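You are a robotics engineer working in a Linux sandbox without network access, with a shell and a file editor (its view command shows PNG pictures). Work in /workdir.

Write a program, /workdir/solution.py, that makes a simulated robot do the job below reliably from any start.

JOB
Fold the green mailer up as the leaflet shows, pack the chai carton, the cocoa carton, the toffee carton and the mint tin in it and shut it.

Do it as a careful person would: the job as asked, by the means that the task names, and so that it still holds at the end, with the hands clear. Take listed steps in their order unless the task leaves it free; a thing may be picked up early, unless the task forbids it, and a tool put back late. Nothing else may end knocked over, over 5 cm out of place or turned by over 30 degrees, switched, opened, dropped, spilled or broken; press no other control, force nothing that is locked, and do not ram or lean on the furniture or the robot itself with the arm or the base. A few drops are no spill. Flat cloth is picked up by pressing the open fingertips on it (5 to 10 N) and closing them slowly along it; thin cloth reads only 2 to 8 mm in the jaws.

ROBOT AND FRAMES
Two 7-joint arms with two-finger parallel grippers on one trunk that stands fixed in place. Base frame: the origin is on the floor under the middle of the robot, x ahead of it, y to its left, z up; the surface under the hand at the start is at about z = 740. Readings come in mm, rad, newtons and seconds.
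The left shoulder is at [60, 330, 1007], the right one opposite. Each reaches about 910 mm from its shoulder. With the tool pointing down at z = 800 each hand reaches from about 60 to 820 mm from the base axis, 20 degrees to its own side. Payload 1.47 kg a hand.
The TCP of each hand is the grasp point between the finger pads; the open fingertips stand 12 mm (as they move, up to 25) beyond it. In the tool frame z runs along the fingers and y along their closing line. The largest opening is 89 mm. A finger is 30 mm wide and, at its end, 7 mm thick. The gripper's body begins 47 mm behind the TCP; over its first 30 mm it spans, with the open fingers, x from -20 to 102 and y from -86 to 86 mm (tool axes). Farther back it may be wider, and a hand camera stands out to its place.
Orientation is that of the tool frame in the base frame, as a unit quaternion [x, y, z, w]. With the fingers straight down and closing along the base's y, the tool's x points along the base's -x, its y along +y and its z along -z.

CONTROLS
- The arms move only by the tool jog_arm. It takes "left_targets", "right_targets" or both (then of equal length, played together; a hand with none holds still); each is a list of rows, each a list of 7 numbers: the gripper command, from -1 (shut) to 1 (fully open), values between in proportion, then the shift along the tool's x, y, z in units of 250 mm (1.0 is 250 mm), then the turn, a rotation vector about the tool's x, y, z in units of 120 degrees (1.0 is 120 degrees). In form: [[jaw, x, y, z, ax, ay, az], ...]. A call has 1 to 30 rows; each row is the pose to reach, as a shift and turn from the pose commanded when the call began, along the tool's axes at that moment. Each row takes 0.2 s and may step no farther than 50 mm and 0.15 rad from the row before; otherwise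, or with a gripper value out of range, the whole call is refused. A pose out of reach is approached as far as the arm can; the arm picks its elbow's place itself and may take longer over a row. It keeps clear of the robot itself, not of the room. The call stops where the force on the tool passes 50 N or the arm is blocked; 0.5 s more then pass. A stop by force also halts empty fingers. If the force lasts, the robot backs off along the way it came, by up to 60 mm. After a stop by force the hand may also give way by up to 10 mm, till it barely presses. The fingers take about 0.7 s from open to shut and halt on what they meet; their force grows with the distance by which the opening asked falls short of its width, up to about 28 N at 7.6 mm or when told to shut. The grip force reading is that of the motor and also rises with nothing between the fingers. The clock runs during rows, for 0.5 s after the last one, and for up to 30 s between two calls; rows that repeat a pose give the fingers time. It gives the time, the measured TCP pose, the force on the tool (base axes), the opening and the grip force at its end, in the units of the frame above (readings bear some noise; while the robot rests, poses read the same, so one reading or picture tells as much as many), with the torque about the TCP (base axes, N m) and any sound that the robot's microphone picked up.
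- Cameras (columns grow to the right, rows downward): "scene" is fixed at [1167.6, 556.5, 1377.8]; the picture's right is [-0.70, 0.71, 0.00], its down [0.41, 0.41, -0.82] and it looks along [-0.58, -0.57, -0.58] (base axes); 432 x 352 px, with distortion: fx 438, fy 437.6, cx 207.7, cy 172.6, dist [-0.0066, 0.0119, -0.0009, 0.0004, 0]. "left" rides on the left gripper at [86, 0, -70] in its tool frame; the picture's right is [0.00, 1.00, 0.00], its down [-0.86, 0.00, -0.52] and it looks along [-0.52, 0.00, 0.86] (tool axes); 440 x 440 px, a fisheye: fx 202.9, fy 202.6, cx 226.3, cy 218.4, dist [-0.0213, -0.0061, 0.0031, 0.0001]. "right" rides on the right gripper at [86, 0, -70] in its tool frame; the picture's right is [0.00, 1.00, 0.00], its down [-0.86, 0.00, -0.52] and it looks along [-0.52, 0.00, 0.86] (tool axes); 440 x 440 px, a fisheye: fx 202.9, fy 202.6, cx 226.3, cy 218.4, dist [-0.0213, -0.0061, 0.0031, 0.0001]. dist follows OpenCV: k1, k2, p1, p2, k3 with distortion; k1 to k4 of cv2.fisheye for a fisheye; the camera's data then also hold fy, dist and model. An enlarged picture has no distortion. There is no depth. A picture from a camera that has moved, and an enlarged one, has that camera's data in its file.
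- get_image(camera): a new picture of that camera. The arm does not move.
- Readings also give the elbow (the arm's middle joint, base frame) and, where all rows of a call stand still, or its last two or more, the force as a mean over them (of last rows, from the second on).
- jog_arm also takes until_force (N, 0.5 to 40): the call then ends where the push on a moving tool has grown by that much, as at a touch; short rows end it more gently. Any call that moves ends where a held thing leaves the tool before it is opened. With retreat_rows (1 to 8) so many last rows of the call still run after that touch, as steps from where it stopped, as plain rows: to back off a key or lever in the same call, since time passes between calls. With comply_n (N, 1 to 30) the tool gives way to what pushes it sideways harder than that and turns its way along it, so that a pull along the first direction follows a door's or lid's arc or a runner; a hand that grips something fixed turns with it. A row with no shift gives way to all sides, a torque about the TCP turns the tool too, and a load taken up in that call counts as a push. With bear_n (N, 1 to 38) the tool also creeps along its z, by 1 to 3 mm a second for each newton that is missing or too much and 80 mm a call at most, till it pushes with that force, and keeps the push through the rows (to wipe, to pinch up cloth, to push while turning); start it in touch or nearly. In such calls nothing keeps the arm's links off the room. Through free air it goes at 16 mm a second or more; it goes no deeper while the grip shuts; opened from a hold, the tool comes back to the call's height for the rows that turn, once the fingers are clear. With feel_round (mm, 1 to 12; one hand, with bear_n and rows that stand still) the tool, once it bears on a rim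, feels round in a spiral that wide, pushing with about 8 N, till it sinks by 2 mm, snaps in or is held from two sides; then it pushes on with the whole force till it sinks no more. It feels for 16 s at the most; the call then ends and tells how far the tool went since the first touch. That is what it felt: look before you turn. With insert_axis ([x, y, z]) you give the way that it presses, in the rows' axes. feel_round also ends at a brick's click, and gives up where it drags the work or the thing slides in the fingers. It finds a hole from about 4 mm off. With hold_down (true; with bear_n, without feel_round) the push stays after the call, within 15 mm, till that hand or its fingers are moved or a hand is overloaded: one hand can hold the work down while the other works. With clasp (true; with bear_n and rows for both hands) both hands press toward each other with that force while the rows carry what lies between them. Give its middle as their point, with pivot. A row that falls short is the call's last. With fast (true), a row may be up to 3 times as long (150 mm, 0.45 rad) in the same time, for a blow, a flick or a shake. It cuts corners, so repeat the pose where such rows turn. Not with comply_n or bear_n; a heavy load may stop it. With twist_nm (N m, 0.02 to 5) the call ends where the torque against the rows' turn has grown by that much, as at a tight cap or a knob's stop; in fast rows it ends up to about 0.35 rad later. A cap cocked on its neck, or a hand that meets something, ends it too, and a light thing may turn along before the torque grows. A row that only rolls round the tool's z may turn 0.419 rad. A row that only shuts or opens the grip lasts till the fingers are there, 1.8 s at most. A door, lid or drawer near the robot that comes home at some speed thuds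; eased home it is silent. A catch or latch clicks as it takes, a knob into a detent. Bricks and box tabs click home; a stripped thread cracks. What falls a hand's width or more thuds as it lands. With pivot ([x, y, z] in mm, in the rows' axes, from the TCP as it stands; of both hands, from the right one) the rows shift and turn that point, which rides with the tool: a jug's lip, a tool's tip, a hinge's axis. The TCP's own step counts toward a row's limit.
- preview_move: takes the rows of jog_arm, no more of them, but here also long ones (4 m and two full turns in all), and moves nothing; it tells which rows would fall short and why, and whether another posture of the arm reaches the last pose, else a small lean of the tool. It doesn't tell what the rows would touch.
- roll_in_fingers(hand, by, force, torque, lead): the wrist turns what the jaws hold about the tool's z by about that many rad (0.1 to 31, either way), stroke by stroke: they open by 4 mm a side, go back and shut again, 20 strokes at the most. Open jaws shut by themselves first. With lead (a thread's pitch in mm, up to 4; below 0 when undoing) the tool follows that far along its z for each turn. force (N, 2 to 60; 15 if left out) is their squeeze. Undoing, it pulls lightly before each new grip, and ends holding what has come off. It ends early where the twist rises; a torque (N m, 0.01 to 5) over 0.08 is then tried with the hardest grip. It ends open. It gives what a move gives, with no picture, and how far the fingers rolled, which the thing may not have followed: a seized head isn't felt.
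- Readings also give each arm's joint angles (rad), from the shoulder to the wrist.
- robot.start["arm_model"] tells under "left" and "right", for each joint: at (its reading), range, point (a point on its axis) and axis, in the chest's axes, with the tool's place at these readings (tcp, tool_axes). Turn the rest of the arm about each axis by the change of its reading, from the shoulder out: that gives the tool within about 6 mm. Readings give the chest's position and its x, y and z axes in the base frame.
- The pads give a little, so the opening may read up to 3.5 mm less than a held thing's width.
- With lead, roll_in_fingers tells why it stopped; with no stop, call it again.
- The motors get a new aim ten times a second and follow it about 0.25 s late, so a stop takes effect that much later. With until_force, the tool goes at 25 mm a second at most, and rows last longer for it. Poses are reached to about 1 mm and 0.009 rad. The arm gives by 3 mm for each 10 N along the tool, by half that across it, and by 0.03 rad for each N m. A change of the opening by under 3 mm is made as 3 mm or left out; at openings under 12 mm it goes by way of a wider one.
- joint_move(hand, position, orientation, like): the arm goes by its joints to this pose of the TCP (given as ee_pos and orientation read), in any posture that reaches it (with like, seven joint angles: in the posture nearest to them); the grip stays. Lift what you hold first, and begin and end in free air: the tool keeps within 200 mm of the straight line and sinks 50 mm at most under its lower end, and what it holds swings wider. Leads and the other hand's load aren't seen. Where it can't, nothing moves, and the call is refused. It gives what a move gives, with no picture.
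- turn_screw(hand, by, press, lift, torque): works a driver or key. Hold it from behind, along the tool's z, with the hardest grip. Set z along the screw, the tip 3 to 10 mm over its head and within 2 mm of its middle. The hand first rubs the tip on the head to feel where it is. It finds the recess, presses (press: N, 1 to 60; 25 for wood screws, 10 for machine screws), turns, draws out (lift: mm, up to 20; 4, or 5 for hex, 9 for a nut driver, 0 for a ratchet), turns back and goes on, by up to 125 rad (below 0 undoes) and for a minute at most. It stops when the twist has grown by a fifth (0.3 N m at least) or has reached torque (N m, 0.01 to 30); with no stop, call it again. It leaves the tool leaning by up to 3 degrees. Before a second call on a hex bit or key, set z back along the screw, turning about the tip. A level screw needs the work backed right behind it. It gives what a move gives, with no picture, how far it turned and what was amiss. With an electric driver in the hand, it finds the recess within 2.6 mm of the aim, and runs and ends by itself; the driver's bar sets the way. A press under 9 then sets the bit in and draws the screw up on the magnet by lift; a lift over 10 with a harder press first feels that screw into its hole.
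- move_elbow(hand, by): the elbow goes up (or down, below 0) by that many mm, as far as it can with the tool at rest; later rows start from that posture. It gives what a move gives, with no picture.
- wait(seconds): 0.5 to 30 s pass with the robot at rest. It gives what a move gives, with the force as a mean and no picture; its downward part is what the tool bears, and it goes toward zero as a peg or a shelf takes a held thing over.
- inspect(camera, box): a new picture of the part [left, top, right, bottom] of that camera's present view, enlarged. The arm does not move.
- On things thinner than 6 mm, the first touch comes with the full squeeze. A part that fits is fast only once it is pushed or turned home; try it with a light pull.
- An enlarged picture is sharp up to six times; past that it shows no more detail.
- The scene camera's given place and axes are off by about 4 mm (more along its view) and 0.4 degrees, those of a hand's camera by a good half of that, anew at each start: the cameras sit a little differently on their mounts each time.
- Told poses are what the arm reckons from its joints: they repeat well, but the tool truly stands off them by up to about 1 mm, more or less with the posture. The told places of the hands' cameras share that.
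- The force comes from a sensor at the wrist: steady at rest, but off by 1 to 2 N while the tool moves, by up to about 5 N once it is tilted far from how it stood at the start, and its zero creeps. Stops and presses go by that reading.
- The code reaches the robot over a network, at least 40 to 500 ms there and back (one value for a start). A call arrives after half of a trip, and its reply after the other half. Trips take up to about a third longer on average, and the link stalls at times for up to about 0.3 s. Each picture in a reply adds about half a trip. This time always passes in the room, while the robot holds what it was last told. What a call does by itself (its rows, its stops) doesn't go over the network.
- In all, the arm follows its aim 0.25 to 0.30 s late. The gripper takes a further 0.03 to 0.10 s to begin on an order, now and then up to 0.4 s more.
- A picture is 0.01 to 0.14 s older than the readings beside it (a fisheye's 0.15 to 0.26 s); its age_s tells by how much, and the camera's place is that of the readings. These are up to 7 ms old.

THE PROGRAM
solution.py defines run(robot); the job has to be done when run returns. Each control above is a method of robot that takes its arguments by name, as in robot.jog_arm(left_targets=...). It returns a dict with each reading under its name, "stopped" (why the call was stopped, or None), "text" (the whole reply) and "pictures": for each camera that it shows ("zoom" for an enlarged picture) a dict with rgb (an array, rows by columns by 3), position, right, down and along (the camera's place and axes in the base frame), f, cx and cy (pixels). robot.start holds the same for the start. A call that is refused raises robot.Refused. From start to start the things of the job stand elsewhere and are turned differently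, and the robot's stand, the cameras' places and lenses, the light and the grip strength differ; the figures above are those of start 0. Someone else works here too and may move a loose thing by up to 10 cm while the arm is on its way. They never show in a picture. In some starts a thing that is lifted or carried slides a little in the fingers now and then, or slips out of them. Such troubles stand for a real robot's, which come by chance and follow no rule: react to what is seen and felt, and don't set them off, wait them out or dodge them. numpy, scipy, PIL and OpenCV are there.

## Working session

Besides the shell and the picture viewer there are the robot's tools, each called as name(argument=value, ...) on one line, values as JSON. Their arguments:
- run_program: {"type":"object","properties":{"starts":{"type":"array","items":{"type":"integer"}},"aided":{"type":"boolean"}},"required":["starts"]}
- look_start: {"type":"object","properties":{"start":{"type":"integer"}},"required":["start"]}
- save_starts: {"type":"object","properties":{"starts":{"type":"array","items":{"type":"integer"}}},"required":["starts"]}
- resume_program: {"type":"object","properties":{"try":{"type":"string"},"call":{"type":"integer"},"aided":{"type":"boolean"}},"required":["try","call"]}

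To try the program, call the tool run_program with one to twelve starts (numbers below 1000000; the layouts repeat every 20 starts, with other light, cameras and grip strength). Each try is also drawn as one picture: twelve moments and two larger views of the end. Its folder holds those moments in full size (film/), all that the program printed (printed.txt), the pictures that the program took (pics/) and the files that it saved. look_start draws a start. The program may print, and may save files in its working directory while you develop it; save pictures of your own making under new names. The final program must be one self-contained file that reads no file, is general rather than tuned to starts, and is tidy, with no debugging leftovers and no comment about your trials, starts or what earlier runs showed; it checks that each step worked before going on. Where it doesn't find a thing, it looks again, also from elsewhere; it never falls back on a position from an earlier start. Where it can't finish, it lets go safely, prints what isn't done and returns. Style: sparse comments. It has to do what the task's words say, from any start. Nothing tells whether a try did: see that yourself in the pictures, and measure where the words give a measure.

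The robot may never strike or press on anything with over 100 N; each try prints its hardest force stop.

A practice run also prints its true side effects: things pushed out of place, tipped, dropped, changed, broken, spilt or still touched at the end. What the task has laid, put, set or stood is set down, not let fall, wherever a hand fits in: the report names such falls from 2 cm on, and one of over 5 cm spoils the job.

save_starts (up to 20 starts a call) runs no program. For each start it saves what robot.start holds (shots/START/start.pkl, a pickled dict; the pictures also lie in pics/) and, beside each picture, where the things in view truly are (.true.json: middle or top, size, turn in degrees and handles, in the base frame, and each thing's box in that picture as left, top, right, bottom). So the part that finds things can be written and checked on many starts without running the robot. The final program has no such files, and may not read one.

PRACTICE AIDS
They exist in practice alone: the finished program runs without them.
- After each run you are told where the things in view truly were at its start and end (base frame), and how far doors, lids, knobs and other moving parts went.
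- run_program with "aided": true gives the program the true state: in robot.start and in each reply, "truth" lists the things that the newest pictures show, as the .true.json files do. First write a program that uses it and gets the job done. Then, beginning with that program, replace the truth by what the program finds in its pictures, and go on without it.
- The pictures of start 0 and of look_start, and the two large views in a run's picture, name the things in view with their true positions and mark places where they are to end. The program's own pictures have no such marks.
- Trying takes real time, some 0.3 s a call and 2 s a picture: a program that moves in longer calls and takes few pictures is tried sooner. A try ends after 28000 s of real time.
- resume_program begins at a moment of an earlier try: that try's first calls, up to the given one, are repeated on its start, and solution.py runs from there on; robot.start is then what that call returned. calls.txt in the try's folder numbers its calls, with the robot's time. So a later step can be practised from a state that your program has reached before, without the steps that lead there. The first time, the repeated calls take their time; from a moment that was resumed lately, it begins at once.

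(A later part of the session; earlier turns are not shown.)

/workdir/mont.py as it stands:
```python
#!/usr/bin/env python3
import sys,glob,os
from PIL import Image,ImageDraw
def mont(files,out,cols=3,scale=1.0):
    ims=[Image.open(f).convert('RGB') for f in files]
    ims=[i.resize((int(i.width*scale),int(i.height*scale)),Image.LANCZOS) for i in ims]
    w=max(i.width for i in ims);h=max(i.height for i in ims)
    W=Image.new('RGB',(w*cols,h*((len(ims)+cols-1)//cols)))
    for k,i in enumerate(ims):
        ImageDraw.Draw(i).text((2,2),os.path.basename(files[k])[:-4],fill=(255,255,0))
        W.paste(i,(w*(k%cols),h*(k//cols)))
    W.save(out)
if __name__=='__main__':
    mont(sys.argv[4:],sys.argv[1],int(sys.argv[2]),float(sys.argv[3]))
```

run_program(starts=[1000,1001,1002,1003,1004,1005,1006,1007,1008,1009], aided=false)

```text
start 1000: the program ran to its end; ended at 705 s after 454 calls; force stops 0; side effects: none; picture: runs/042_start1000/film.png
truly, at the start (base frame, mm): green mailer middle [598.0, 99.0, 741.0], turned -169.0 degrees; chai carton middle [819.0, 47.0, 751.0], turned -152.0 degrees; green mailer inside top [599.0, 95.0, 743.0], turned -169.0 degrees; cocoa carton middle [753.0, -141.0, 750.0], turned -87.0 degrees; toffee carton middle [818.0, -46.0, 750.0], turned 98.0 degrees; mint tin middle [873.0, -157.0, 749.0], turned -69.0 degrees; green mailer right front ear middle [478.0, 157.0, 741.0], turned to -0.0 degrees (shut 90.0, open 0.0); green mailer right wall top middle [451.0, 71.0, 741.0], turned to -0.0 degrees (shut 90.0, open 0.0); green mailer right outer wall middle [483.0, 77.0, 741.0], turned to -0.0 degrees (shut 90.0, open 0.0); green mailer right inner wall middle [420.0, 65.0, 741.0], turned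 to -0.0 degrees (shut 90.0, open 0.0); leaflet middle [571.0, -339.0, 873.0], turned -180.0 degrees; green mailer front wall middle [583.0, 178.0, 741.0], turned to 0.0 degrees (shut 90.0, open 0.0); green mailer right back ear middle [507.0, 1.0, 741.0], turned to 0.0 degrees (shut 90.0, open 0.0); green mailer right lid wing middle [532.0, -76.0, 741.0], turned to 0.0 degrees (shut 90.0, open 0.0); green mailer back wall middle [613.0, 20.0, 741.0], turned to -0.0 degrees (shut 90.0, open 0.0); green mailer tuck flap middle [642.0, -131.0, 741.0], turned to -0.0 degrees (shut 90.0, open 0.0)
truly, at the end (base frame, mm): leaflet middle [571.0, -339.0, 873.0], turned -180.0 degrees; green mailer right wall top middle [476.0, 197.0, 799.0], turned to 92.8 degrees (shut 90.0, open 0.0); green mailer right outer wall middle [476.0, 201.0, 771.0], turned to 89.5 degrees (shut 90.0, open 0.0); green mailer lid middle [473.0, 112.0, 798.0], turned to 91.1 degrees (shut 90.0, open 0.0); green mailer front wall middle [526.0, 111.0, 770.0], turned to 89.3 degrees (shut 90.0, open 0.0); green mailer left wall top middle [472.0, 27.0, 800.0], turned to 87.9 degrees (shut 90.0, open 0.0); green mailer left inner wall middle [472.0, 31.0, 772.0], turned to 91.3 degrees (shut 90.0, open 0.0); green mailer left outer wall middle [471.0, 24.0, 771.0], turned to 89.5 degrees (shut 90.0, open 0.0)
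truly, parts that move: green mailer right front ear turns from 90 (shut) to 0 (open) degrees: -0 at the start, -32.6 to 159.3 on the way, 89.4 at the end; green mailer right wall top turns from 90 (shut) to 0 (open) degrees: -0 at the start, -1.3 to 99.3 on the way, 92.8 at the end; green mailer right outer wall turns from 90 (shut) to 0 (open) degrees: -0 at the start, -4.3 to 90.5 on the way, 89.5 at the end; green mailer right inner wall turns from 90 (shut) to 0 (open) degrees: -0 at the start, -0.9 to 108.9 on the way, 86.4 at the end; green mailer front wall turns from 90 (shut) to 0 (open) degrees: 0 at the start, 0 to 148 on the way, 89.3 at the end; green mailer right back ear turns from 90 (shut) to 0 (open) degrees: 0 at the start, -0.8 to 157.1 on the way, 89.4 at the end; green mailer right lid wing turns from 90 (shut) to 0 (open) degrees: 0 at the start, 0 to 163.5 on the way, 93.3 at the end; green mailer back wall turns from 90 (shut) to 0 (open) degrees: -0 at the start, -0 to 136.3 on the way, 91.1 at the end
The mailer is folded, packed and shut.

start 1001: the program ran to its end; ended at 736 s after 415 calls; force stops 0; side effects: none; picture: runs/042_start1001/film.png
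truly, at the start (base frame, mm): green mailer middle [497.0, 28.0, 741.0], turned 155.0 degrees; chai carton middle [798.0, 111.0, 751.0], turned -144.0 degrees; green mailer inside top [495.0, 24.0, 743.0], turned 155.0 degrees; cocoa carton middle [688.0, 152.0, 750.0], turned 146.0 degrees; toffee carton middle [766.0, -128.0, 750.0], turned 83.0 degrees; mint tin middle [798.0, 31.0, 749.0], turned 78.0 degrees; green mailer right front ear middle [434.0, 146.0, 741.0], turned to -0.0 degrees (shut 90.0, open 0.0); green mailer right lid wing middle [340.0, -74.0, 741.0], turned to 0.0 degrees (shut 90.0, open 0.0); green mailer lid middle [428.0, -116.0, 741.0], turned to -0.0 degrees (shut 90.0, open 0.0); green mailer tuck flap middle [396.0, -184.0, 741.0], turned to -0.0 degrees (shut 90.0, open 0.0); green mailer right wall top middle [362.0, 92.0, 741.0], turned to -0.0 degrees (shut 90.0, open 0.0); green mailer right inner wall middle [333.0, 106.0, 741.0], turned to -0.0 degrees (shut 90.0, open 0.0); green mailer right outer wall middle [391.0, 79.0, 741.0], turned to -0.0 degrees (shut 90.0, open 0.0); green mailer back wall middle [462.0, -45.0, 741.0], turned to -0.0 degrees (shut 90.0, open 0.0); green mailer right back ear middle [366.0, 3.0, 741.0], turned to 0.0 degrees (shut 90.0, open 0.0); green mailer front wall middle [531.0, 100.0, 741.0], turned to 0.0 degrees (shut 90.0, open 0.0)
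truly, at the end (base frame, mm): green mailer right wall top middle [474.0, 199.0, 799.0], turned to 91.2 degrees (shut 90.0, open 0.0); leaflet middle [554.0, -332.0, 873.0], turned -175.0 degrees; green mailer right outer wall middle [474.0, 203.0, 771.0], turned to 89.5 degrees (shut 90.0, open 0.0); green mailer right lid wing middle [473.0, 189.0, 778.0], turned to 95.8 degrees (shut 90.0, open 0.0); green mailer lid middle [471.0, 114.0, 799.0], turned to 89.6 degrees (shut 90.0, open 0.0); green mailer tuck flap middle [520.0, 113.0, 773.0], turned to 90.0 degrees (shut 90.0, open 0.0); green mailer front wall middle [523.0, 113.0, 770.0], turned to 89.2 degrees (shut 90.0, open 0.0); green mailer left wall top middle [468.0, 29.0, 800.0], turned to 87.0 degrees (shut 90.0, open 0.0); green mailer left inner wall middle [469.0, 33.0, 772.0], turned to 92.2 degrees (shut 90.0, open 0.0); green mailer left outer wall middle [468.0, 26.0, 771.0], turned to 89.5 degrees (shut 90.0, open 0.0)
truly, parts that move: green mailer right front ear turns from 90 (shut) to 0 (open) degrees: -0 at the start, -32.5 to 159.2 on the way, 89.4 at the end; green mailer right lid wing turns from 90 (shut) to 0 (open) degrees: 0 at the start, 0 to 166.2 on the way, 95.8 at the end; green mailer lid turns from 90 (shut) to 0 (open) degrees: -0 at the start, -0.8 to 89.7 on the way, 89.6 at the end; green mailer tuck flap turns from 90 (shut) to 0 (open) degrees: -0 at the start, -0.3 to 122.3 on the way, 90 at the end; green mailer right wall top turns from 90 (shut) to 0 (open) degrees: -0 at the start, -1.2 to 99.2 on the way, 91.2 at the end; green mailer right inner wall turns from 90 (shut) to 0 (open) degrees: -0 at the start, -0.9 to 104.4 on the way, 88 at the end; green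 mailer right outer wall turns from 90 (shut) to 0 (open) degrees: -0 at the start, -4.1 to 90.5 on the way, 89.5 at the end; green mailer back wall turns from 90 (shut) to 0 (open) degrees: -0 at the start, -0.1 to 136.4 on the way, 91.2 at the end
The mailer is folded, packed and shut.

start 1002: the program ran to its end; ended at 819 s after 440 calls; force stops 0; side effects: none; picture: runs/042_start1002/film.png
truly, at the start (base frame, mm): green mailer middle [559.0, -13.0, 741.0], turned 175.0 degrees; chai carton middle [789.0, 96.0, 751.0], turned 172.0 degrees; green mailer inside top [558.0, -17.0, 743.0], turned 175.0 degrees; cocoa carton middle [823.0, -92.0, 750.0], turned 50.0 degrees; toffee carton middle [806.0, -215.0, 750.0], turned -107.0 degrees; mint tin middle [719.0, -179.0, 749.0], turned 124.0 degrees; green mailer right front ear middle [459.0, 75.0, 741.0], turned to -0.0 degrees (shut 90.0, open 0.0); green mailer right wall top middle [409.0, 0.0, 741.0], turned to -0.0 degrees (shut 90.0, open 0.0); green mailer front wall middle [566.0, 67.0, 741.0], turned to 0.0 degrees (shut 90.0, open 0.0); green mailer right outer wall middle [442.0, -3.0, 741.0], turned to -0.0 degrees (shut 90.0, open 0.0); green mailer right inner wall middle [378.0, 3.0, 741.0], turned to -0.0 degrees (shut 90.0, open 0.0); green mailer right lid wing middle [447.0, -164.0, 741.0], turned to 0.0 degrees (shut 90.0, open 0.0); leaflet middle [565.0, -434.0, 873.0], turned 178.0 degrees; green mailer tuck flap middle [538.0, -247.0, 741.0], turned to -0.0 degrees (shut 90.0, open 0.0); green mailer right back ear middle [445.0, -83.0, 741.0], turned to 0.0 degrees (shut 90.0, open 0.0); green mailer lid middle [545.0, -172.0, 741.0], turned to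 -0.0 degrees (shut 90.0, open 0.0)
truly, at the end (base frame, mm): green mailer right wall top middle [487.0, 95.0, 800.0], turned to 89.0 degrees (shut 90.0, open 0.0); leaflet middle [565.0, -434.0, 873.0], turned 178.0 degrees; green mailer right outer wall middle [487.0, 98.0, 771.0], turned to 89.5 degrees (shut 90.0, open 0.0); green mailer right lid wing middle [486.0, 85.0, 776.0], turned to 94.4 degrees (shut 90.0, open 0.0); green mailer lid middle [485.0, 10.0, 797.0], turned to 91.3 degrees (shut 90.0, open 0.0); green mailer front wall middle [537.0, 9.0, 770.0], turned to 89.3 degrees (shut 90.0, open 0.0); green mailer left wall top middle [484.0, -75.0, 800.0], turned to 87.7 degrees (shut 90.0, open 0.0); green mailer left inner wall middle [484.0, -72.0, 772.0], turned to 91.6 degrees (shut 90.0, open 0.0); green mailer left outer wall middle [484.0, -79.0, 771.0], turned to 89.5 degrees (shut 90.0, open 0.0)
truly, parts that move: green mailer right front ear turns from 90 (shut) to 0 (open) degrees: -0 at the start, -27.8 to 160.6 on the way, 89.4 at the end; green mailer right wall top turns from 90 (shut) to 0 (open) degrees: -0 at the start, -1.1 to 99.2 on the way, 89 at the end; green mailer front wall turns from 90 (shut) to 0 (open) degrees: 0 at the start, -0.1 to 148.2 on the way, 89.3 at the end; green mailer right outer wall turns from 90 (shut) to 0 (open) degrees: -0 at the start, -3.9 to 90.5 on the way, 89.5 at the end; green mailer right inner wall turns from 90 (shut) to 0 (open) degrees: -0 at the start, -0.8 to 106.5 on the way, 90.3 at the end; green mailer right lid wing turns from 90 (shut) to 0 (open) degrees: 0 at the start, 0 to 163.8 on the way, 94.4 at the end; green mailer tuck flap turns from 90 (shut) to 0 (open) degrees: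 -0 at the start, -0 to 122.5 on the way, 88.2 at the end; green mailer right back ear turns from 90 (shut) to 0 (open) degrees: 0 at the start, -1.1 to 156.1 on the way, 90 at the end
The mailer is folded, packed and shut.

start 1003: the program ran to its end; ended at 805 s after 427 calls; force stops 0; side effects: none; picture: runs/042_start1003/film.png
truly, at the start (base frame, mm): green mailer middle [502.0, 108.0, 741.0], turned 176.0 degrees; chai carton middle [775.0, 148.0, 751.0], turned 76.0 degrees; green mailer inside top [502.0, 104.0, 743.0], turned 176.0 degrees; cocoa carton middle [749.0, -79.0, 750.0], turned -170.0 degrees; toffee carton middle [772.0, -7.0, 750.0], turned 163.0 degrees; mint tin middle [654.0, -178.0, 749.0], turned 172.0 degrees; leaflet middle [501.0, -344.0, 873.0], turned -180.0 degrees; green mailer right front ear middle [400.0, 194.0, 741.0], turned to -0.0 degrees (shut 90.0, open 0.0); green mailer tuck flap middle [485.0, -126.0, 741.0], turned to -0.0 degrees (shut 90.0, open 0.0); green mailer front wall middle [508.0, 188.0, 741.0], turned to 0.0 degrees (shut 90.0, open 0.0); green mailer right outer wall middle [385.0, 116.0, 741.0], turned to -0.0 degrees (shut 90.0, open 0.0); green mailer right wall top middle [352.0, 119.0, 741.0], turned to -0.0 degrees (shut 90.0, open 0.0); green mailer lid middle [490.0, -51.0, 741.0], turned to -0.0 degrees (shut 90.0, open 0.0); green mailer right lid wing middle [392.0, -45.0, 741.0], turned to 0.0 degrees (shut 90.0, open 0.0); green mailer right inner wall middle [321.0, 121.0, 741.0], turned to -0.0 degrees (shut 90.0, open 0.0); green mailer left lid wing middle [588.0, -59.0, 741.0], turned to 0.0 degrees (shut 90.0, open 0.0)
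truly, at the end (base frame, mm): green mailer middle [471.0, 113.0, 741.0], turned 90.0 degrees; green mailer right wall top middle [471.0, 198.0, 800.0], turned to 89.2 degrees (shut 90.0, open 0.0); leaflet middle [501.0, -344.0, 873.0], turned -180.0 degrees; green mailer right outer wall middle [471.0, 202.0, 771.0], turned to 89.5 degrees (shut 90.0, open 0.0); green mailer lid middle [470.0, 113.0, 797.0], turned to 91.4 degrees (shut 90.0, open 0.0); green mailer front wall middle [523.0, 113.0, 770.0], turned to 89.3 degrees (shut 90.0, open 0.0); green mailer back wall middle [420.0, 113.0, 771.0], turned to 91.1 degrees (shut 90.0, open 0.0); green mailer left wall top middle [470.0, 28.0, 800.0], turned to 88.7 degrees (shut 90.0, open 0.0); green mailer left inner wall middle [470.0, 32.0, 771.0], turned to 90.6 degrees (shut 90.0, open 0.0); green mailer left outer wall middle [470.0, 25.0, 771.0], turned to 89.5 degrees (shut 90.0, open 0.0)
truly, parts that move: green mailer right front ear turns from 90 (shut) to 0 (open) degrees: -0 at the start, -27.9 to 160.3 on the way, 89.4 at the end; green mailer tuck flap turns from 90 (shut) to 0 (open) degrees: -0 at the start, -0 to 123.7 on the way, 88.1 at the end; green mailer front wall turns from 90 (shut) to 0 (open) degrees: 0 at the start, -0.2 to 148.6 on the way, 89.3 at the end; green mailer right outer wall turns from 90 (shut) to 0 (open) degrees: -0 at the start, -4.1 to 90.5 on the way, 89.5 at the end; green mailer right wall top turns from 90 (shut) to 0 (open) degrees: -0 at the start, -1.2 to 99.3 on the way, 89.2 at the end; green mailer lid turns from 90 (shut) to 0 (open) degrees: -0 at the start, -1.1 to 91.5 on the way, 91.4 at the end; green mailer right lid wing turns from 90 (shut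) to 0 (open) degrees: 0 at the start, 0 to 165.6 on the way, 95.5 at the end; green mailer right inner wall turns from 90 (shut) to 0 (open) degrees: -0 at the start, -0.9 to 110.4 on the way, 90.1 at the end
The mailer is folded, packed and shut.

start 1004: the program ran to its end; ended at 714 s after 450 calls; force stops 0; side effects: none; picture: runs/042_start1004/film.png
truly, at the start (base frame, mm): green mailer middle [506.0, 83.0, 741.0], turned 177.0 degrees; chai carton middle [814.0, 161.0, 751.0], turned 113.0 degrees; green mailer inside top [505.0, 79.0, 743.0], turned 177.0 degrees; cocoa carton middle [710.0, -47.0, 750.0], turned 23.0 degrees; toffee carton middle [791.0, -142.0, 750.0], turned 22.0 degrees; mint tin middle [798.0, 66.0, 749.0], turned 85.0 degrees; leaflet middle [541.0, -317.0, 873.0], turned -179.0 degrees; green mailer right front ear middle [402.0, 167.0, 741.0], turned to -0.0 degrees (shut 90.0, open 0.0); green mailer tuck flap middle [494.0, -152.0, 741.0], turned to -0.0 degrees (shut 90.0, open 0.0); green mailer left lid wing middle [596.0, -82.0, 741.0], turned to 0.0 degrees (shut 90.0, open 0.0); green mailer front wall middle [509.0, 163.0, 741.0], turned to 0.0 degrees (shut 90.0, open 0.0); green mailer right outer wall middle [388.0, 88.0, 741.0], turned to -0.0 degrees (shut 90.0, open 0.0); green mailer right wall top middle [356.0, 90.0, 741.0], turned to -0.0 degrees (shut 90.0, open 0.0); green mailer right inner wall middle [324.0, 91.0, 741.0], turned to -0.0 degrees (shut 90.0, open 0.0); green mailer lid middle [498.0, -77.0, 741.0], turned to -0.0 degrees (shut 90.0, open 0.0); green mailer right back ear middle [394.0, 9.0, 741.0], turned to 0.0 degrees (shut 90.0, open 0.0)
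truly, at the end (base frame, mm): green mailer right wall top middle [470.0, 197.0, 800.0], turned to 89.0 degrees (shut 90.0, open 0.0); leaflet middle [541.0, -317.0, 873.0], turned -179.0 degrees; green mailer right outer wall middle [470.0, 200.0, 771.0], turned to 89.5 degrees (shut 90.0, open 0.0); green mailer right lid wing middle [469.0, 187.0, 777.0], turned to 94.3 degrees (shut 90.0, open 0.0); green mailer lid middle [470.0, 112.0, 798.0], turned to 91.0 degrees (shut 90.0, open 0.0); green mailer front wall middle [522.0, 112.0, 770.0], turned to 89.3 degrees (shut 90.0, open 0.0); green mailer left wall top middle [471.0, 26.0, 800.0], turned to 87.9 degrees (shut 90.0, open 0.0); green mailer left inner wall middle [471.0, 30.0, 772.0], turned to 91.4 degrees (shut 90.0, open 0.0); green mailer left outer wall middle [471.0, 23.0, 771.0], turned to 89.5 degrees (shut 90.0, open 0.0)
truly, parts that move: green mailer right front ear turns from 90 (shut) to 0 (open) degrees: -0 at the start, -27.8 to 159.7 on the way, 89.4 at the end; green mailer tuck flap turns from 90 (shut) to 0 (open) degrees: -0 at the start, -0.1 to 122.4 on the way, 88.6 at the end; green mailer left lid wing turns from 90 (shut) to 0 (open) degrees: 0 at the start, 0 to 164.8 on the way, 94.4 at the end; green mailer front wall turns from 90 (shut) to 0 (open) degrees: 0 at the start, -0.3 to 148.5 on the way, 89.3 at the end; green mailer right outer wall turns from 90 (shut) to 0 (open) degrees: -0 at the start, -4.1 to 90.5 on the way, 89.5 at the end; green mailer right wall top turns from 90 (shut) to 0 (open) degrees: -0 at the start, -1.2 to 99.3 on the way, 89 at the end; green mailer right inner wall turns from 90 (shut) to 0 (open) degrees: -0 at the start, -0.9 to 109.1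 on the way, 90.2 at the end; green mailer lid turns from 90 (shut) to 0 (open) degrees: -0 at the start, -0.9 to 91 on the way, 91 at the end
The mailer is folded, packed and shut.

start 1005: the program ran to its end; ended at 839 s after 490 calls; force stops 0; side effects: none; picture: runs/042_start1005/film.png
truly, at the start (base frame, mm): green mailer middle [476.0, 83.0, 741.0], turned 175.0 degrees; chai carton middle [761.0, -144.0, 751.0], turned -167.0 degrees; green mailer inside top [475.0, 79.0, 743.0], turned 175.0 degrees; cocoa carton middle [780.0, 99.0, 750.0], turned -168.0 degrees; toffee carton middle [676.0, -38.0, 750.0], turned 179.0 degrees; mint tin middle [890.0, -154.0, 749.0], turned -101.0 degrees; leaflet middle [510.0, -322.0, 873.0], turned -180.0 degrees; green mailer tuck flap middle [454.0, -151.0, 741.0], turned to -0.0 degrees (shut 90.0, open 0.0); green mailer lid middle [461.0, -76.0, 741.0], turned to -0.0 degrees (shut 90.0, open 0.0); green mailer right lid wing middle [363.0, -67.0, 741.0], turned to 0.0 degrees (shut 90.0, open 0.0); green mailer right front ear middle [376.0, 171.0, 741.0], turned to -0.0 degrees (shut 90.0, open 0.0); green mailer front wall middle [483.0, 163.0, 741.0], turned to 0.0 degrees (shut 90.0, open 0.0); green mailer left lid wing middle [559.0, -85.0, 741.0], turned to 0.0 degrees (shut 90.0, open 0.0); green mailer right outer wall middle [359.0, 94.0, 741.0], turned to -0.0 degrees (shut 90.0, open 0.0); green mailer back wall middle [468.0, 2.0, 741.0], turned to -0.0 degrees (shut 90.0, open 0.0); green mailer right wall top middle [326.0, 97.0, 741.0], turned to -0.0 degrees (shut 90.0, open 0.0)
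truly, at the end (base frame, mm): green mailer right wall top middle [473.0, 198.0, 799.0], turned to 90.8 degrees (shut 90.0, open 0.0); leaflet middle [510.0, -322.0, 873.0], turned -180.0 degrees; green mailer right outer wall middle [473.0, 201.0, 771.0], turned to 89.5 degrees (shut 90.0, open 0.0); green mailer right lid wing middle [472.0, 187.0, 777.0], turned to 95.4 degrees (shut 90.0, open 0.0); green mailer lid middle [473.0, 112.0, 798.0], turned to 90.7 degrees (shut 90.0, open 0.0); green mailer front wall middle [525.0, 113.0, 770.0], turned to 89.2 degrees (shut 90.0, open 0.0); green mailer left wall top middle [474.0, 27.0, 800.0], turned to 87.1 degrees (shut 90.0, open 0.0); green mailer left inner wall middle [474.0, 31.0, 772.0], turned to 92.2 degrees (shut 90.0, open 0.0); green mailer left outer wall middle [474.0, 24.0, 771.0], turned to 89.5 degrees (shut 90.0, open 0.0)
truly, parts that move: green mailer tuck flap turns from 90 (shut) to 0 (open) degrees: -0 at the start, -0 to 123.6 on the way, 88.8 at the end; green mailer lid turns from 90 (shut) to 0 (open) degrees: -0 at the start, -1.6 to 90.7 on the way, 90.7 at the end; green mailer right lid wing turns from 90 (shut) to 0 (open) degrees: 0 at the start, 0 to 165.5 on the way, 95.4 at the end; green mailer right front ear turns from 90 (shut) to 0 (open) degrees: -0 at the start, -27.8 to 159 on the way, 89.4 at the end; green mailer front wall turns from 90 (shut) to 0 (open) degrees: 0 at the start, -0.1 to 148.3 on the way, 89.2 at the end; green mailer left lid wing turns from 90 (shut) to 0 (open) degrees: 0 at the start, 0 to 164.1 on the way, 94.5 at the end; green mailer right outer wall turns from 90 (shut) to 0 (open) degrees: -0 at the start, -3.9 to 90.5 on the way, 89.5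 at the end; green mailer back wall turns from 90 (shut) to 0 (open) degrees: -0 at the start, -0 to 136.4 on the way, 91.2 at the end
The mailer is folded, packed and shut.

start 1006: the program ran to its end; ended at 664 s after 437 calls; force stops 0; side effects: none; picture: runs/042_start1006/film.png
truly, at the start (base frame, mm): green mailer middle [487.0, 80.0, 741.0], turned 138.0 degrees; chai carton middle [740.0, 167.0, 751.0], turned 54.0 degrees; green mailer inside top [484.0, 77.0, 743.0], turned 138.0 degrees; cocoa carton middle [757.0, -4.0, 750.0], turned 4.0 degrees; toffee carton middle [649.0, -152.0, 750.0], turned -141.0 degrees; mint tin middle [730.0, -114.0, 749.0], turned 166.0 degrees; leaflet middle [546.0, -329.0, 873.0], turned -174.0 degrees; green mailer left lid wing middle [452.0, -104.0, 741.0], turned to 0.0 degrees (shut 90.0, open 0.0); green mailer left back ear middle [513.0, -50.0, 741.0], turned to 0.0 degrees (shut 90.0, open 0.0); green mailer tuck flap middle [329.0, -93.0, 741.0], turned to -0.0 degrees (shut 90.0, open 0.0); green mailer lid middle [380.0, -38.0, 741.0], turned to -0.0 degrees (shut 90.0, open 0.0); green mailer right outer wall middle [400.0, 159.0, 741.0], turned to -0.0 degrees (shut 90.0, open 0.0); green mailer right front ear middle [461.0, 211.0, 741.0], turned to -0.0 degrees (shut 90.0, open 0.0); green mailer right wall top middle [376.0, 181.0, 741.0], turned to -0.0 degrees (shut 90.0, open 0.0); green mailer right inner wall middle [353.0, 202.0, 741.0], turned to -0.0 degrees (shut 90.0, open 0.0); green mailer right back ear middle [354.0, 94.0, 741.0], turned to 0.0 degrees (shut 90.0, open 0.0)
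truly, at the end (base frame, mm): green mailer right wall top middle [470.0, 195.0, 800.0], turned to 89.8 degrees (shut 90.0, open 0.0); leaflet middle [546.0, -329.0, 873.0], turned -174.0 degrees; green mailer right outer wall middle [470.0, 198.0, 771.0], turned to 89.5 degrees (shut 90.0, open 0.0); green mailer right lid wing middle [469.0, 185.0, 776.0], turned to 93.8 degrees (shut 90.0, open 0.0); green mailer lid middle [472.0, 110.0, 797.0], turned to 91.3 degrees (shut 90.0, open 0.0); green mailer front wall middle [524.0, 111.0, 770.0], turned to 89.2 degrees (shut 90.0, open 0.0); green mailer left wall top middle [474.0, 25.0, 800.0], turned to 89.3 degrees (shut 90.0, open 0.0); green mailer left inner wall middle [474.0, 29.0, 771.0], turned to 90.0 degrees (shut 90.0, open 0.0); green mailer left outer wall middle [474.0, 21.0, 771.0], turned to 89.5 degrees (shut 90.0, open 0.0)
truly, parts that move: green mailer left lid wing turns from 90 (shut) to 0 (open) degrees: 0 at the start, 0 to 163.4 on the way, 93.5 at the end; green mailer left back ear turns from 90 (shut) to 0 (open) degrees: 0 at the start, -1.4 to 155.8 on the way, 89.4 at the end; green mailer tuck flap turns from 90 (shut) to 0 (open) degrees: -0 at the start, -0 to 123.1 on the way, 88.2 at the end; green mailer lid turns from 90 (shut) to 0 (open) degrees: -0 at the start, -0.9 to 91.4 on the way, 91.3 at the end; green mailer right outer wall turns from 90 (shut) to 0 (open) degrees: -0 at the start, -4.2 to 90.4 on the way, 89.5 at the end; green mailer right front ear turns from 90 (shut) to 0 (open) degrees: -0 at the start, -27.8 to 157.8 on the way, 89.4 at the end; green mailer right wall top turns from 90 (shut) to 0 (open) degrees: -0 at the start, -1.2 to 99.3 on the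 way, 89.8 at the end; green mailer right inner wall turns from 90 (shut) to 0 (open) degrees: -0 at the start, -0.9 to 107.9 on the way, 89.5 at the end
The mailer is folded, packed and shut.

start 1007: the program ran to its end; ended at 863 s after 472 calls; force stops 0; side effects: none; picture: runs/042_start1007/film.png
truly, at the start (base frame, mm): green mailer middle [521.0, -86.0, 741.0], turned 30.0 degrees; chai carton middle [881.0, -280.0, 751.0], turned -121.0 degrees; green mailer inside top [519.0, -82.0, 743.0], turned 30.0 degrees; cocoa carton middle [799.0, -17.0, 750.0], turned 133.0 degrees; toffee carton middle [817.0, -117.0, 750.0], turned 93.0 degrees; mint tin middle [719.0, -222.0, 749.0], turned -20.0 degrees; green mailer tuck flap middle [405.0, 118.0, 741.0], turned to -0.0 degrees (shut 90.0, open 0.0); green mailer lid middle [442.0, 52.0, 741.0], turned to -0.0 degrees (shut 90.0, open 0.0); green mailer right lid wing middle [527.0, 102.0, 741.0], turned to 0.0 degrees (shut 90.0, open 0.0); leaflet middle [499.0, -416.0, 873.0], turned 179.0 degrees; green mailer back wall middle [481.0, -16.0, 741.0], turned to -0.0 degrees (shut 90.0, open 0.0); green mailer left lid wing middle [357.0, 4.0, 741.0], turned to 0.0 degrees (shut 90.0, open 0.0); green mailer right back ear middle [575.0, 36.0, 741.0], turned to 0.0 degrees (shut 90.0, open 0.0); green mailer left inner wall middle [364.0, -176.0, 741.0], turned to -0.0 degrees (shut 90.0, open 0.0); green mailer left back ear middle [389.0, -71.0, 741.0], turned to 0.0 degrees (shut 90.0, open 0.0); green mailer left front ear middle [468.0, -208.0, 741.0], turned to -0.0 degrees (shut 90.0, open 0.0)
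truly, at the end (base frame, mm): green mailer right wall top middle [483.0, 98.0, 800.0], turned to 88.7 degrees (shut 90.0, open 0.0); green mailer right outer wall middle [483.0, 102.0, 771.0], turned to 89.5 degrees (shut 90.0, open 0.0); leaflet middle [499.0, -416.0, 873.0], turned 179.0 degrees; green mailer right lid wing middle [482.0, 89.0, 776.0], turned to 93.6 degrees (shut 90.0, open 0.0); green mailer lid middle [483.0, 13.0, 797.0], turned to 91.4 degrees (shut 90.0, open 0.0); green mailer front wall middle [535.0, 13.0, 770.0], turned to 89.3 degrees (shut 90.0, open 0.0); green mailer back wall middle [432.0, 13.0, 771.0], turned to 91.1 degrees (shut 90.0, open 0.0); green mailer left wall top middle [484.0, -72.0, 799.0], turned to 91.4 degrees (shut 90.0, open 0.0); green mailer left inner wall middle [484.0, -68.0, 771.0], turned to 87.9 degrees (shut 90.0, open 0.0); green mailer left outer wall middle [484.0, -76.0, 771.0], turned to 89.5 degrees (shut 90.0, open 0.0)
truly, parts that move: green mailer tuck flap turns from 90 (shut) to 0 (open) degrees: -0 at the start, -0.5 to 122.8 on the way, 88.1 at the end; green mailer lid turns from 90 (shut) to 0 (open) degrees: -0 at the start, -0.9 to 91.5 on the way, 91.4 at the end; green mailer right lid wing turns from 90 (shut) to 0 (open) degrees: 0 at the start, 0 to 162.6 on the way, 93.6 at the end; green mailer back wall turns from 90 (shut) to 0 (open) degrees: -0 at the start, -0 to 136.2 on the way, 91.1 at the end; green mailer left lid wing turns from 90 (shut) to 0 (open) degrees: 0 at the start, 0 to 162.8 on the way, 93.8 at the end; green mailer right back ear turns from 90 (shut) to 0 (open) degrees: 0 at the start, -0.7 to 156.9 on the way, 90 at the end; green mailer left inner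 wall turns from 90 (shut) to 0 (open) degrees: -0 at the start, -0 to 108.6 on the way, 87.9 at the end; green mailer left back ear turns from 90 (shut) to 0 (open) degrees: 0 at the start, -1.4 to 155.9 on the way, 89.5 at the end
The mailer is folded, packed and shut.

start 1008: the program ran to its end; ended at 709 s after 451 calls; force stops 0; side effects: none; picture: runs/042_start1008/film.png
truly, at the start (base frame, mm): green mailer middle [488.0, -58.0, 741.0], turned -179.0 degrees; chai carton middle [711.0, -154.0, 751.0], turned 68.0 degrees; green mailer inside top [488.0, -62.0, 743.0], turned -179.0 degrees; cocoa carton middle [888.0, -259.0, 750.0], turned 91.0 degrees; toffee carton middle [725.0, -268.0, 750.0], turned 114.0 degrees; mint tin middle [810.0, -225.0, 749.0], turned -132.0 degrees; green mailer right front ear middle [378.0, 18.0, 741.0], turned to -0.0 degrees (shut 90.0, open 0.0); green mailer front wall middle [486.0, 22.0, 741.0], turned to 0.0 degrees (shut 90.0, open 0.0); green mailer right outer wall middle [370.0, -61.0, 741.0], turned to -0.0 degrees (shut 90.0, open 0.0); green mailer right wall top middle [338.0, -62.0, 741.0], turned to -0.0 degrees (shut 90.0, open 0.0); green mailer right lid wing middle [393.0, -220.0, 741.0], turned to 0.0 degrees (shut 90.0, open 0.0); green mailer right inner wall middle [306.0, -62.0, 741.0], turned to -0.0 degrees (shut 90.0, open 0.0); green mailer tuck flap middle [492.0, -293.0, 741.0], turned to -0.0 degrees (shut 90.0, open 0.0); green mailer lid middle [491.0, -218.0, 741.0], turned to -0.0 degrees (shut 90.0, open 0.0); leaflet middle [573.0, -447.0, 873.0], turned -180.0 degrees; green mailer right back ear middle [382.0, -140.0, 741.0], turned to 0.0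 degrees (shut 90.0, open 0.0)
truly, at the end (base frame, mm): green mailer right wall top middle [486.0, 97.0, 800.0], turned to 89.5 degrees (shut 90.0, open 0.0); leaflet middle [573.0, -447.0, 873.0], turned -180.0 degrees; green mailer right outer wall middle [486.0, 101.0, 771.0], turned to 89.5 degrees (shut 90.0, open 0.0); green mailer right lid wing middle [485.0, 88.0, 777.0], turned to 93.3 degrees (shut 90.0, open 0.0); green mailer lid middle [484.0, 12.0, 798.0], turned to 91.1 degrees (shut 90.0, open 0.0); green mailer front wall middle [536.0, 11.0, 770.0], turned to 89.3 degrees (shut 90.0, open 0.0); green mailer left wall top middle [483.0, -73.0, 800.0], turned to 88.0 degrees (shut 90.0, open 0.0); green mailer left inner wall middle [483.0, -69.0, 772.0], turned to 91.3 degrees (shut 90.0, open 0.0); green mailer left outer wall middle [483.0, -76.0, 771.0], turned to 89.5 degrees (shut 90.0, open 0.0)
truly, parts that move: green mailer right front ear turns from 90 (shut) to 0 (open) degrees: -0 at the start, -27.8 to 161.2 on the way, 89.4 at the end; green mailer front wall turns from 90 (shut) to 0 (open) degrees: 0 at the start, 0 to 148.5 on the way, 89.3 at the end; green mailer right outer wall turns from 90 (shut) to 0 (open) degrees: -0 at the start, -4.1 to 90.5 on the way, 89.5 at the end; green mailer right wall top turns from 90 (shut) to 0 (open) degrees: -0 at the start, -1.3 to 99.3 on the way, 89.5 at the end; green mailer right lid wing turns from 90 (shut) to 0 (open) degrees: 0 at the start, 0 to 163.4 on the way, 93.3 at the end; green mailer right inner wall turns from 90 (shut) to 0 (open) degrees: -0 at the start, -0.9 to 109.1 on the way, 89.7 at the end; green mailer tuck flap turns from 90 (shut) to 0 (open) degrees: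 -0 at the start, -0 to 122.8 on the way, 88.5 at the end; green mailer lid turns from 90 (shut) to 0 (open) degrees: -0 at the start, -0.9 to 91.1 on the way, 91.1 at the end
The mailer is folded, packed and shut.

start 1009: the program ran to its end; ended at 716 s after 417 calls; force stops 1, the hardest at 50 N; side effects: none; picture: runs/042_start1009/film.png
truly, at the start (base frame, mm): green mailer middle [508.0, -51.0, 741.0], turned 26.0 degrees; chai carton middle [821.0, 71.0, 751.0], turned 111.0 degrees; green mailer inside top [506.0, -47.0, 743.0], turned 26.0 degrees; cocoa carton middle [814.0, -291.0, 750.0], turned -136.0 degrees; toffee carton middle [774.0, -83.0, 750.0], turned -56.0 degrees; mint tin middle [766.0, -209.0, 749.0], turned -36.0 degrees; leaflet middle [509.0, -394.0, 873.0], turned -175.0 degrees; green mailer lid middle [437.0, 92.0, 741.0], turned to -0.0 degrees (shut 90.0, open 0.0); green mailer tuck flap middle [404.0, 160.0, 741.0], turned to -0.0 degrees (shut 90.0, open 0.0); green mailer right lid wing middle [526.0, 136.0, 741.0], turned to 0.0 degrees (shut 90.0, open 0.0); green mailer back wall middle [472.0, 22.0, 741.0], turned to -0.0 degrees (shut 90.0, open 0.0); green mailer left lid wing middle [349.0, 49.0, 741.0], turned to 0.0 degrees (shut 90.0, open 0.0); green mailer right back ear middle [569.0, 67.0, 741.0], turned to 0.0 degrees (shut 90.0, open 0.0); green mailer left front ear middle [446.0, -169.0, 741.0], turned to -0.0 degrees (shut 90.0, open 0.0); green mailer left back ear middle [376.0, -27.0, 741.0], turned to 0.0 degrees (shut 90.0, open 0.0); green mailer left wall top middle [373.0, -117.0, 741.0], turned to -0.0 degrees (shut 90.0, open 0.0)
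truly, at the end (base frame, mm): green mailer middle [485.0, 15.0, 741.0], turned 89.0 degrees; chai carton middle [488.0, 43.0, 772.0], turned 0.0 degrees; cocoa carton middle [487.0, -14.0, 773.0], turned 179.0 degrees; mint tin middle [487.0, 43.0, 752.0], turned -1.0 degrees; green mailer tuck flap middle [458.0, 16.0, 907.0], turned to 70.9 degrees (shut 90.0, open 0.0); green mailer right lid wing middle [456.0, 91.0, 850.0], turned to 94.2 degrees (shut 90.0, open 0.0); green mailer left lid wing middle [433.0, -82.0, 850.0], turned to 0.2 degrees (shut 90.0, open 0.0); green mailer left wall top middle [484.0, -70.0, 800.0], turned to 89.3 degrees (shut 90.0, open 0.0); green mailer right wall top middle [486.0, 101.0, 800.0], turned to 89.2 degrees (shut 90.0, open 0.0); green mailer lid middle [434.0, 16.0, 849.0], turned to -0.3 degrees (shut 90.0, open 0.0); green mailer right front ear middle [515.0, 100.0, 769.0], turned to 89.4 degrees (shut 90.0, open 0.0); green mailer left inner wall middle [485.0, -66.0, 771.0], turned to 90.0 degrees (shut 90.0, open 0.0); green mailer left outer wall middle [484.0, -73.0, 771.0], turned to 89.5 degrees (shut 90.0, open 0.0); green mailer right inner wall middle [486.0, 97.0, 771.0], turned to 90.1 degrees (shut 90.0, open 0.0); green mailer right outer wall middle [486.0, 104.0, 771.0], turned to 89.5 degrees (shut 90.0, open 0.0); green mailer front wall middle [537.0, 15.0, 770.0], turned to 89.3 degrees (shut 90.0, open 0.0)
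truly, parts that move: green mailer lid turns from 90 (shut) to 0 (open) degrees: -0 at the start, -0.3 to 2.5 on the way, -0.3 at the end; green mailer tuck flap turns from 90 (shut) to 0 (open) degrees: -0 at the start, -0.7 to 123 on the way, 70.9 at the end; green mailer right lid wing turns from 90 (shut) to 0 (open) degrees: 0 at the start, 0 to 163.7 on the way, 94.2 at the end; green mailer back wall turns from 90 (shut) to 0 (open) degrees: -0 at the start, -0.1 to 136.2 on the way, 90.3 at the end; green mailer left lid wing turns from 90 (shut) to 0 (open) degrees: 0 at the start, 0 to 0.3 on the way, 0.2 at the end; green mailer right back ear turns from 90 (shut) to 0 (open) degrees: 0 at the start, -0.6 to 157.2 on the way, 90 at the end; green mailer left front ear turns from 90 (shut) to 0 (open) degrees: -0 at the start, -27.8 to 157.5 on the way, 89.4 at the end; green mailer left back ear turns from 90 (shut) to 0 (open) degrees: 0 at the start, -1.4 to 153.1 on the way, 89.5 at the end
Not done: folding the lid's flaps, shutting the lid (stopped in row 4 (left hand): the force on the tool passed its limit at 50 N (the readings are from after the stop); the commanded pose is now the measured one).
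```

```bash
cd /workdir && cp solution.py dev/solution_042.py && tail -14 runs/042_start1009/calls.txt | cut -c1-260; ls runs/042_start1009/pics | tail -8; ls runs/042_start1009/film
```

```text
404 691.6 s get_image
405 692.0 s get_image
406 697.5 s jog_arm
407 699.5 s jog_arm
408 700.7 s wait
409 701.0 s get_image
410 701.4 s get_image
411 701.8 s get_image
412 705.0 s jog_arm
413 707.1 s jog_arm
414 708.9 s jog_arm
415 711.2 s jog_arm
416 713.0 s jog_arm
417 715.4 s jog_arm
434_right.json
434_right.png
438_scene.json
438_scene.png
439_left.json
439_left.png
440_right.json
440_right.png
00_0s.png
01_34s.png
02_93s.png
03_150s.png
04_215s.png
05_334s.png
06_430s.png
07_478s.png
08_530s.png
09_576s.png
10_670s.png
11_716s.png
```

View /workdir/runs/042_start1009/film.png

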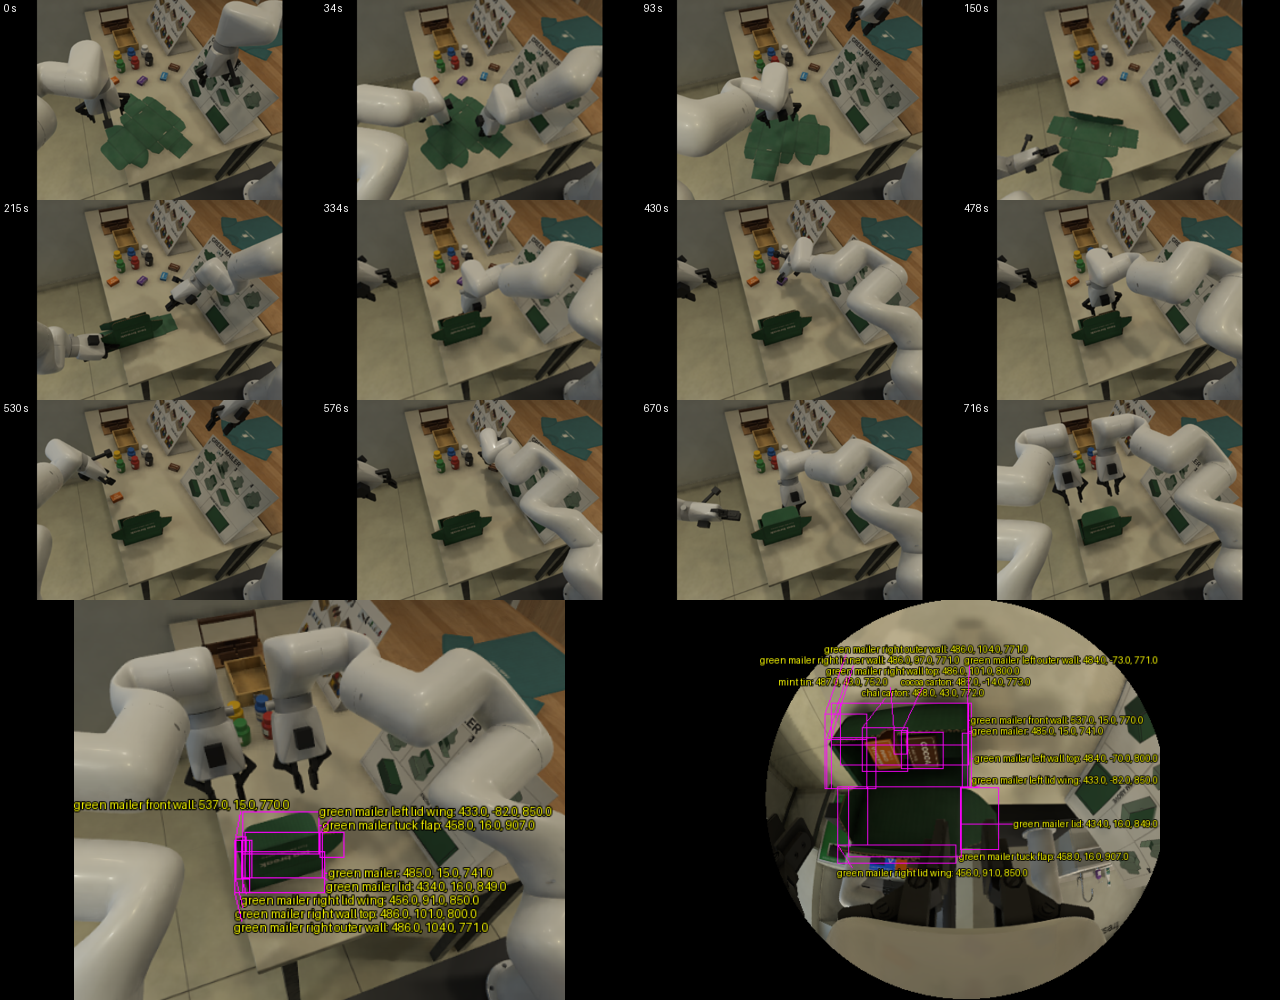

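```bash
cd /workdir && ls runs/042_start1009/pics | head -30 | tr '\n' ' '; ls dev/*.py | tr '\n' ' '; python3 mont.py /tmp/m.png 3 1 runs/042_start1009/pics/438_scene.png runs/042_start1009/pics/439_left.png runs/042_start1009/pics/440_right.png; cat runs/042_start1009/pics/439_left.json
```

```text
000_left.json 000_left.png 000_right.json 000_right.png 000_scene.json 000_scene.png 006_scene.json 006_scene.png 007_left.json 007_left.png 008_right.json 008_right.png 012_scene.json 012_scene.png 013_left.json 013_left.png 014_right.json 014_right.png 018_scene.json 018_scene.png 019_left.json 019_left.png 020_right.json 020_right.png 035_scene.json 035_scene.png 036_left.json 036_left.png 037_right.json 037_right.png dev/boxes.py dev/boxy.py dev/dbg.py dev/e1.py dev/e10.py dev/e11.py dev/e12.py dev/e13.py dev/e2.py dev/e3.py dev/e4.py dev/e5.py dev/e6.py dev/e7.py dev/e8.py dev/e9.py dev/emu.py dev/lib0.py dev/loc.py dev/m1.py dev/old_d_fold.py dev/old_f_lid.py dev/old_fold_v1.py dev/old_push_walls.py dev/ortho.py dev/replay.py dev/sim.py dev/smoke.py dev/solution_042.py dev/v.py dev/vis.py {"position": [664.0, 139.5, 890.1], "right": [0.0034, -1.0, -0.0009], "down": [-0.5029, -0.0025, 0.8644], "along": [-0.8644, -0.0025, -0.5029], "f": 202.9, "cx": 226.3, "cy": 218.4, "fy": 202.6, "dist": [-0.0213, -0.0061, 0.0031, 0.0001], "model": "fisheye", "age_s": 0.191}
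```

View /tmp/m.png

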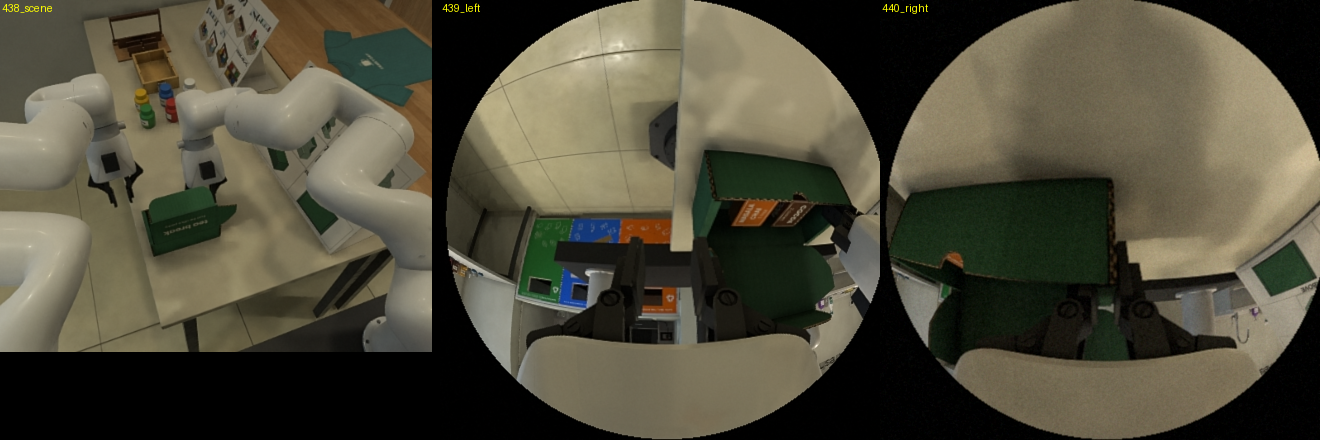

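```bash
cd /workdir && cat dev/replay.py | head -40
```

```text
# re-run the finders on the pictures of earlier runs
import sys,pickle,os; sys.path.insert(0,'/workdir/dev')
from vis import *
CAM=('scene','left','right')
def V(run,n,M,G=None):
    calls=[int(l.split()[0]) for l in open(run+'/calls.txt') if 'get_image' in l]; files=[f for f in sorted(glob.glob(run+'/pics/*.png'),key=lambda f:int(f.split('/')[-1].split('_')[0])) if 'zoom' not in f][3:]; k=calls.index(n)
    return [View(c,load(files[k-2+i]),M[c],G and G[i].grey) for i,c in enumerate(CAM)]
def setup(run):
    S=pickle.loads(list(pickle.load(open(f'{run}/states.pkl','rb')).values())[-1][1]); return S,S['mounts'],V(run,4,S['mounts'])
if __name__=='__main__':
  for run in sys.argv[1:]:
    S,M,G=setup(run); n=int(run.split('start')[1]); T=truth(n); allv=G+V(run,9,M,G)+V(run,14,M,G)
    b=find_blank(G); E=find_table_edge(allv,b.world(BALANCE)[1]); L=find_leaflet(allv,E,b)
    o='%s blank %s E %.0f leaf %s'%(run[5:],err(b,T['green mailer']),E-ES[n%20],np.round(L.mean(0)-T['leaflet']['centre']) if 'leaflet' in T else ''); R={}; seen=set()
    for m in re.finditer(r'SEE #(\d+) (box|\w+ \w+) (?:NONE|([-\d,]+) s([\d.]+) err ([-\d.,]+))',open(run+'/log.txt').read()):
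        k=int(m[1]); vs=V(run,k,M,G)
        if m[2]=='box':
            continue
        t=vec(*m[3].split(','))-vec(*m[5].split(',')) if m[3] else vec(*T[m[2]]['centre'][:2],T[m[2]]['yaw'])
        full=open(run+'/log.txt').read().count('SEE #%d '%k)>1
        f=find_good(vs,m[2],SIZES[m[2]],None if full else Frame(*t+1))
        R.setdefault(m[2][:4],[]).append((f.score,np.linalg.norm(f.origin[:2]-t[:2]),abs(wrap(f.yaw-t[2],180)),float(m[4] or 0)) if f else (0,0,0,float(m[4] or 0)))
    print(o,*['| %s s%.2f(%.2f) e%.1f/%.1f'%(k,np.min(v,0)[0],np.min(v,0)[3],*np.max(v,0)[1:3]) for k,v in R.items()],flush=True)
```

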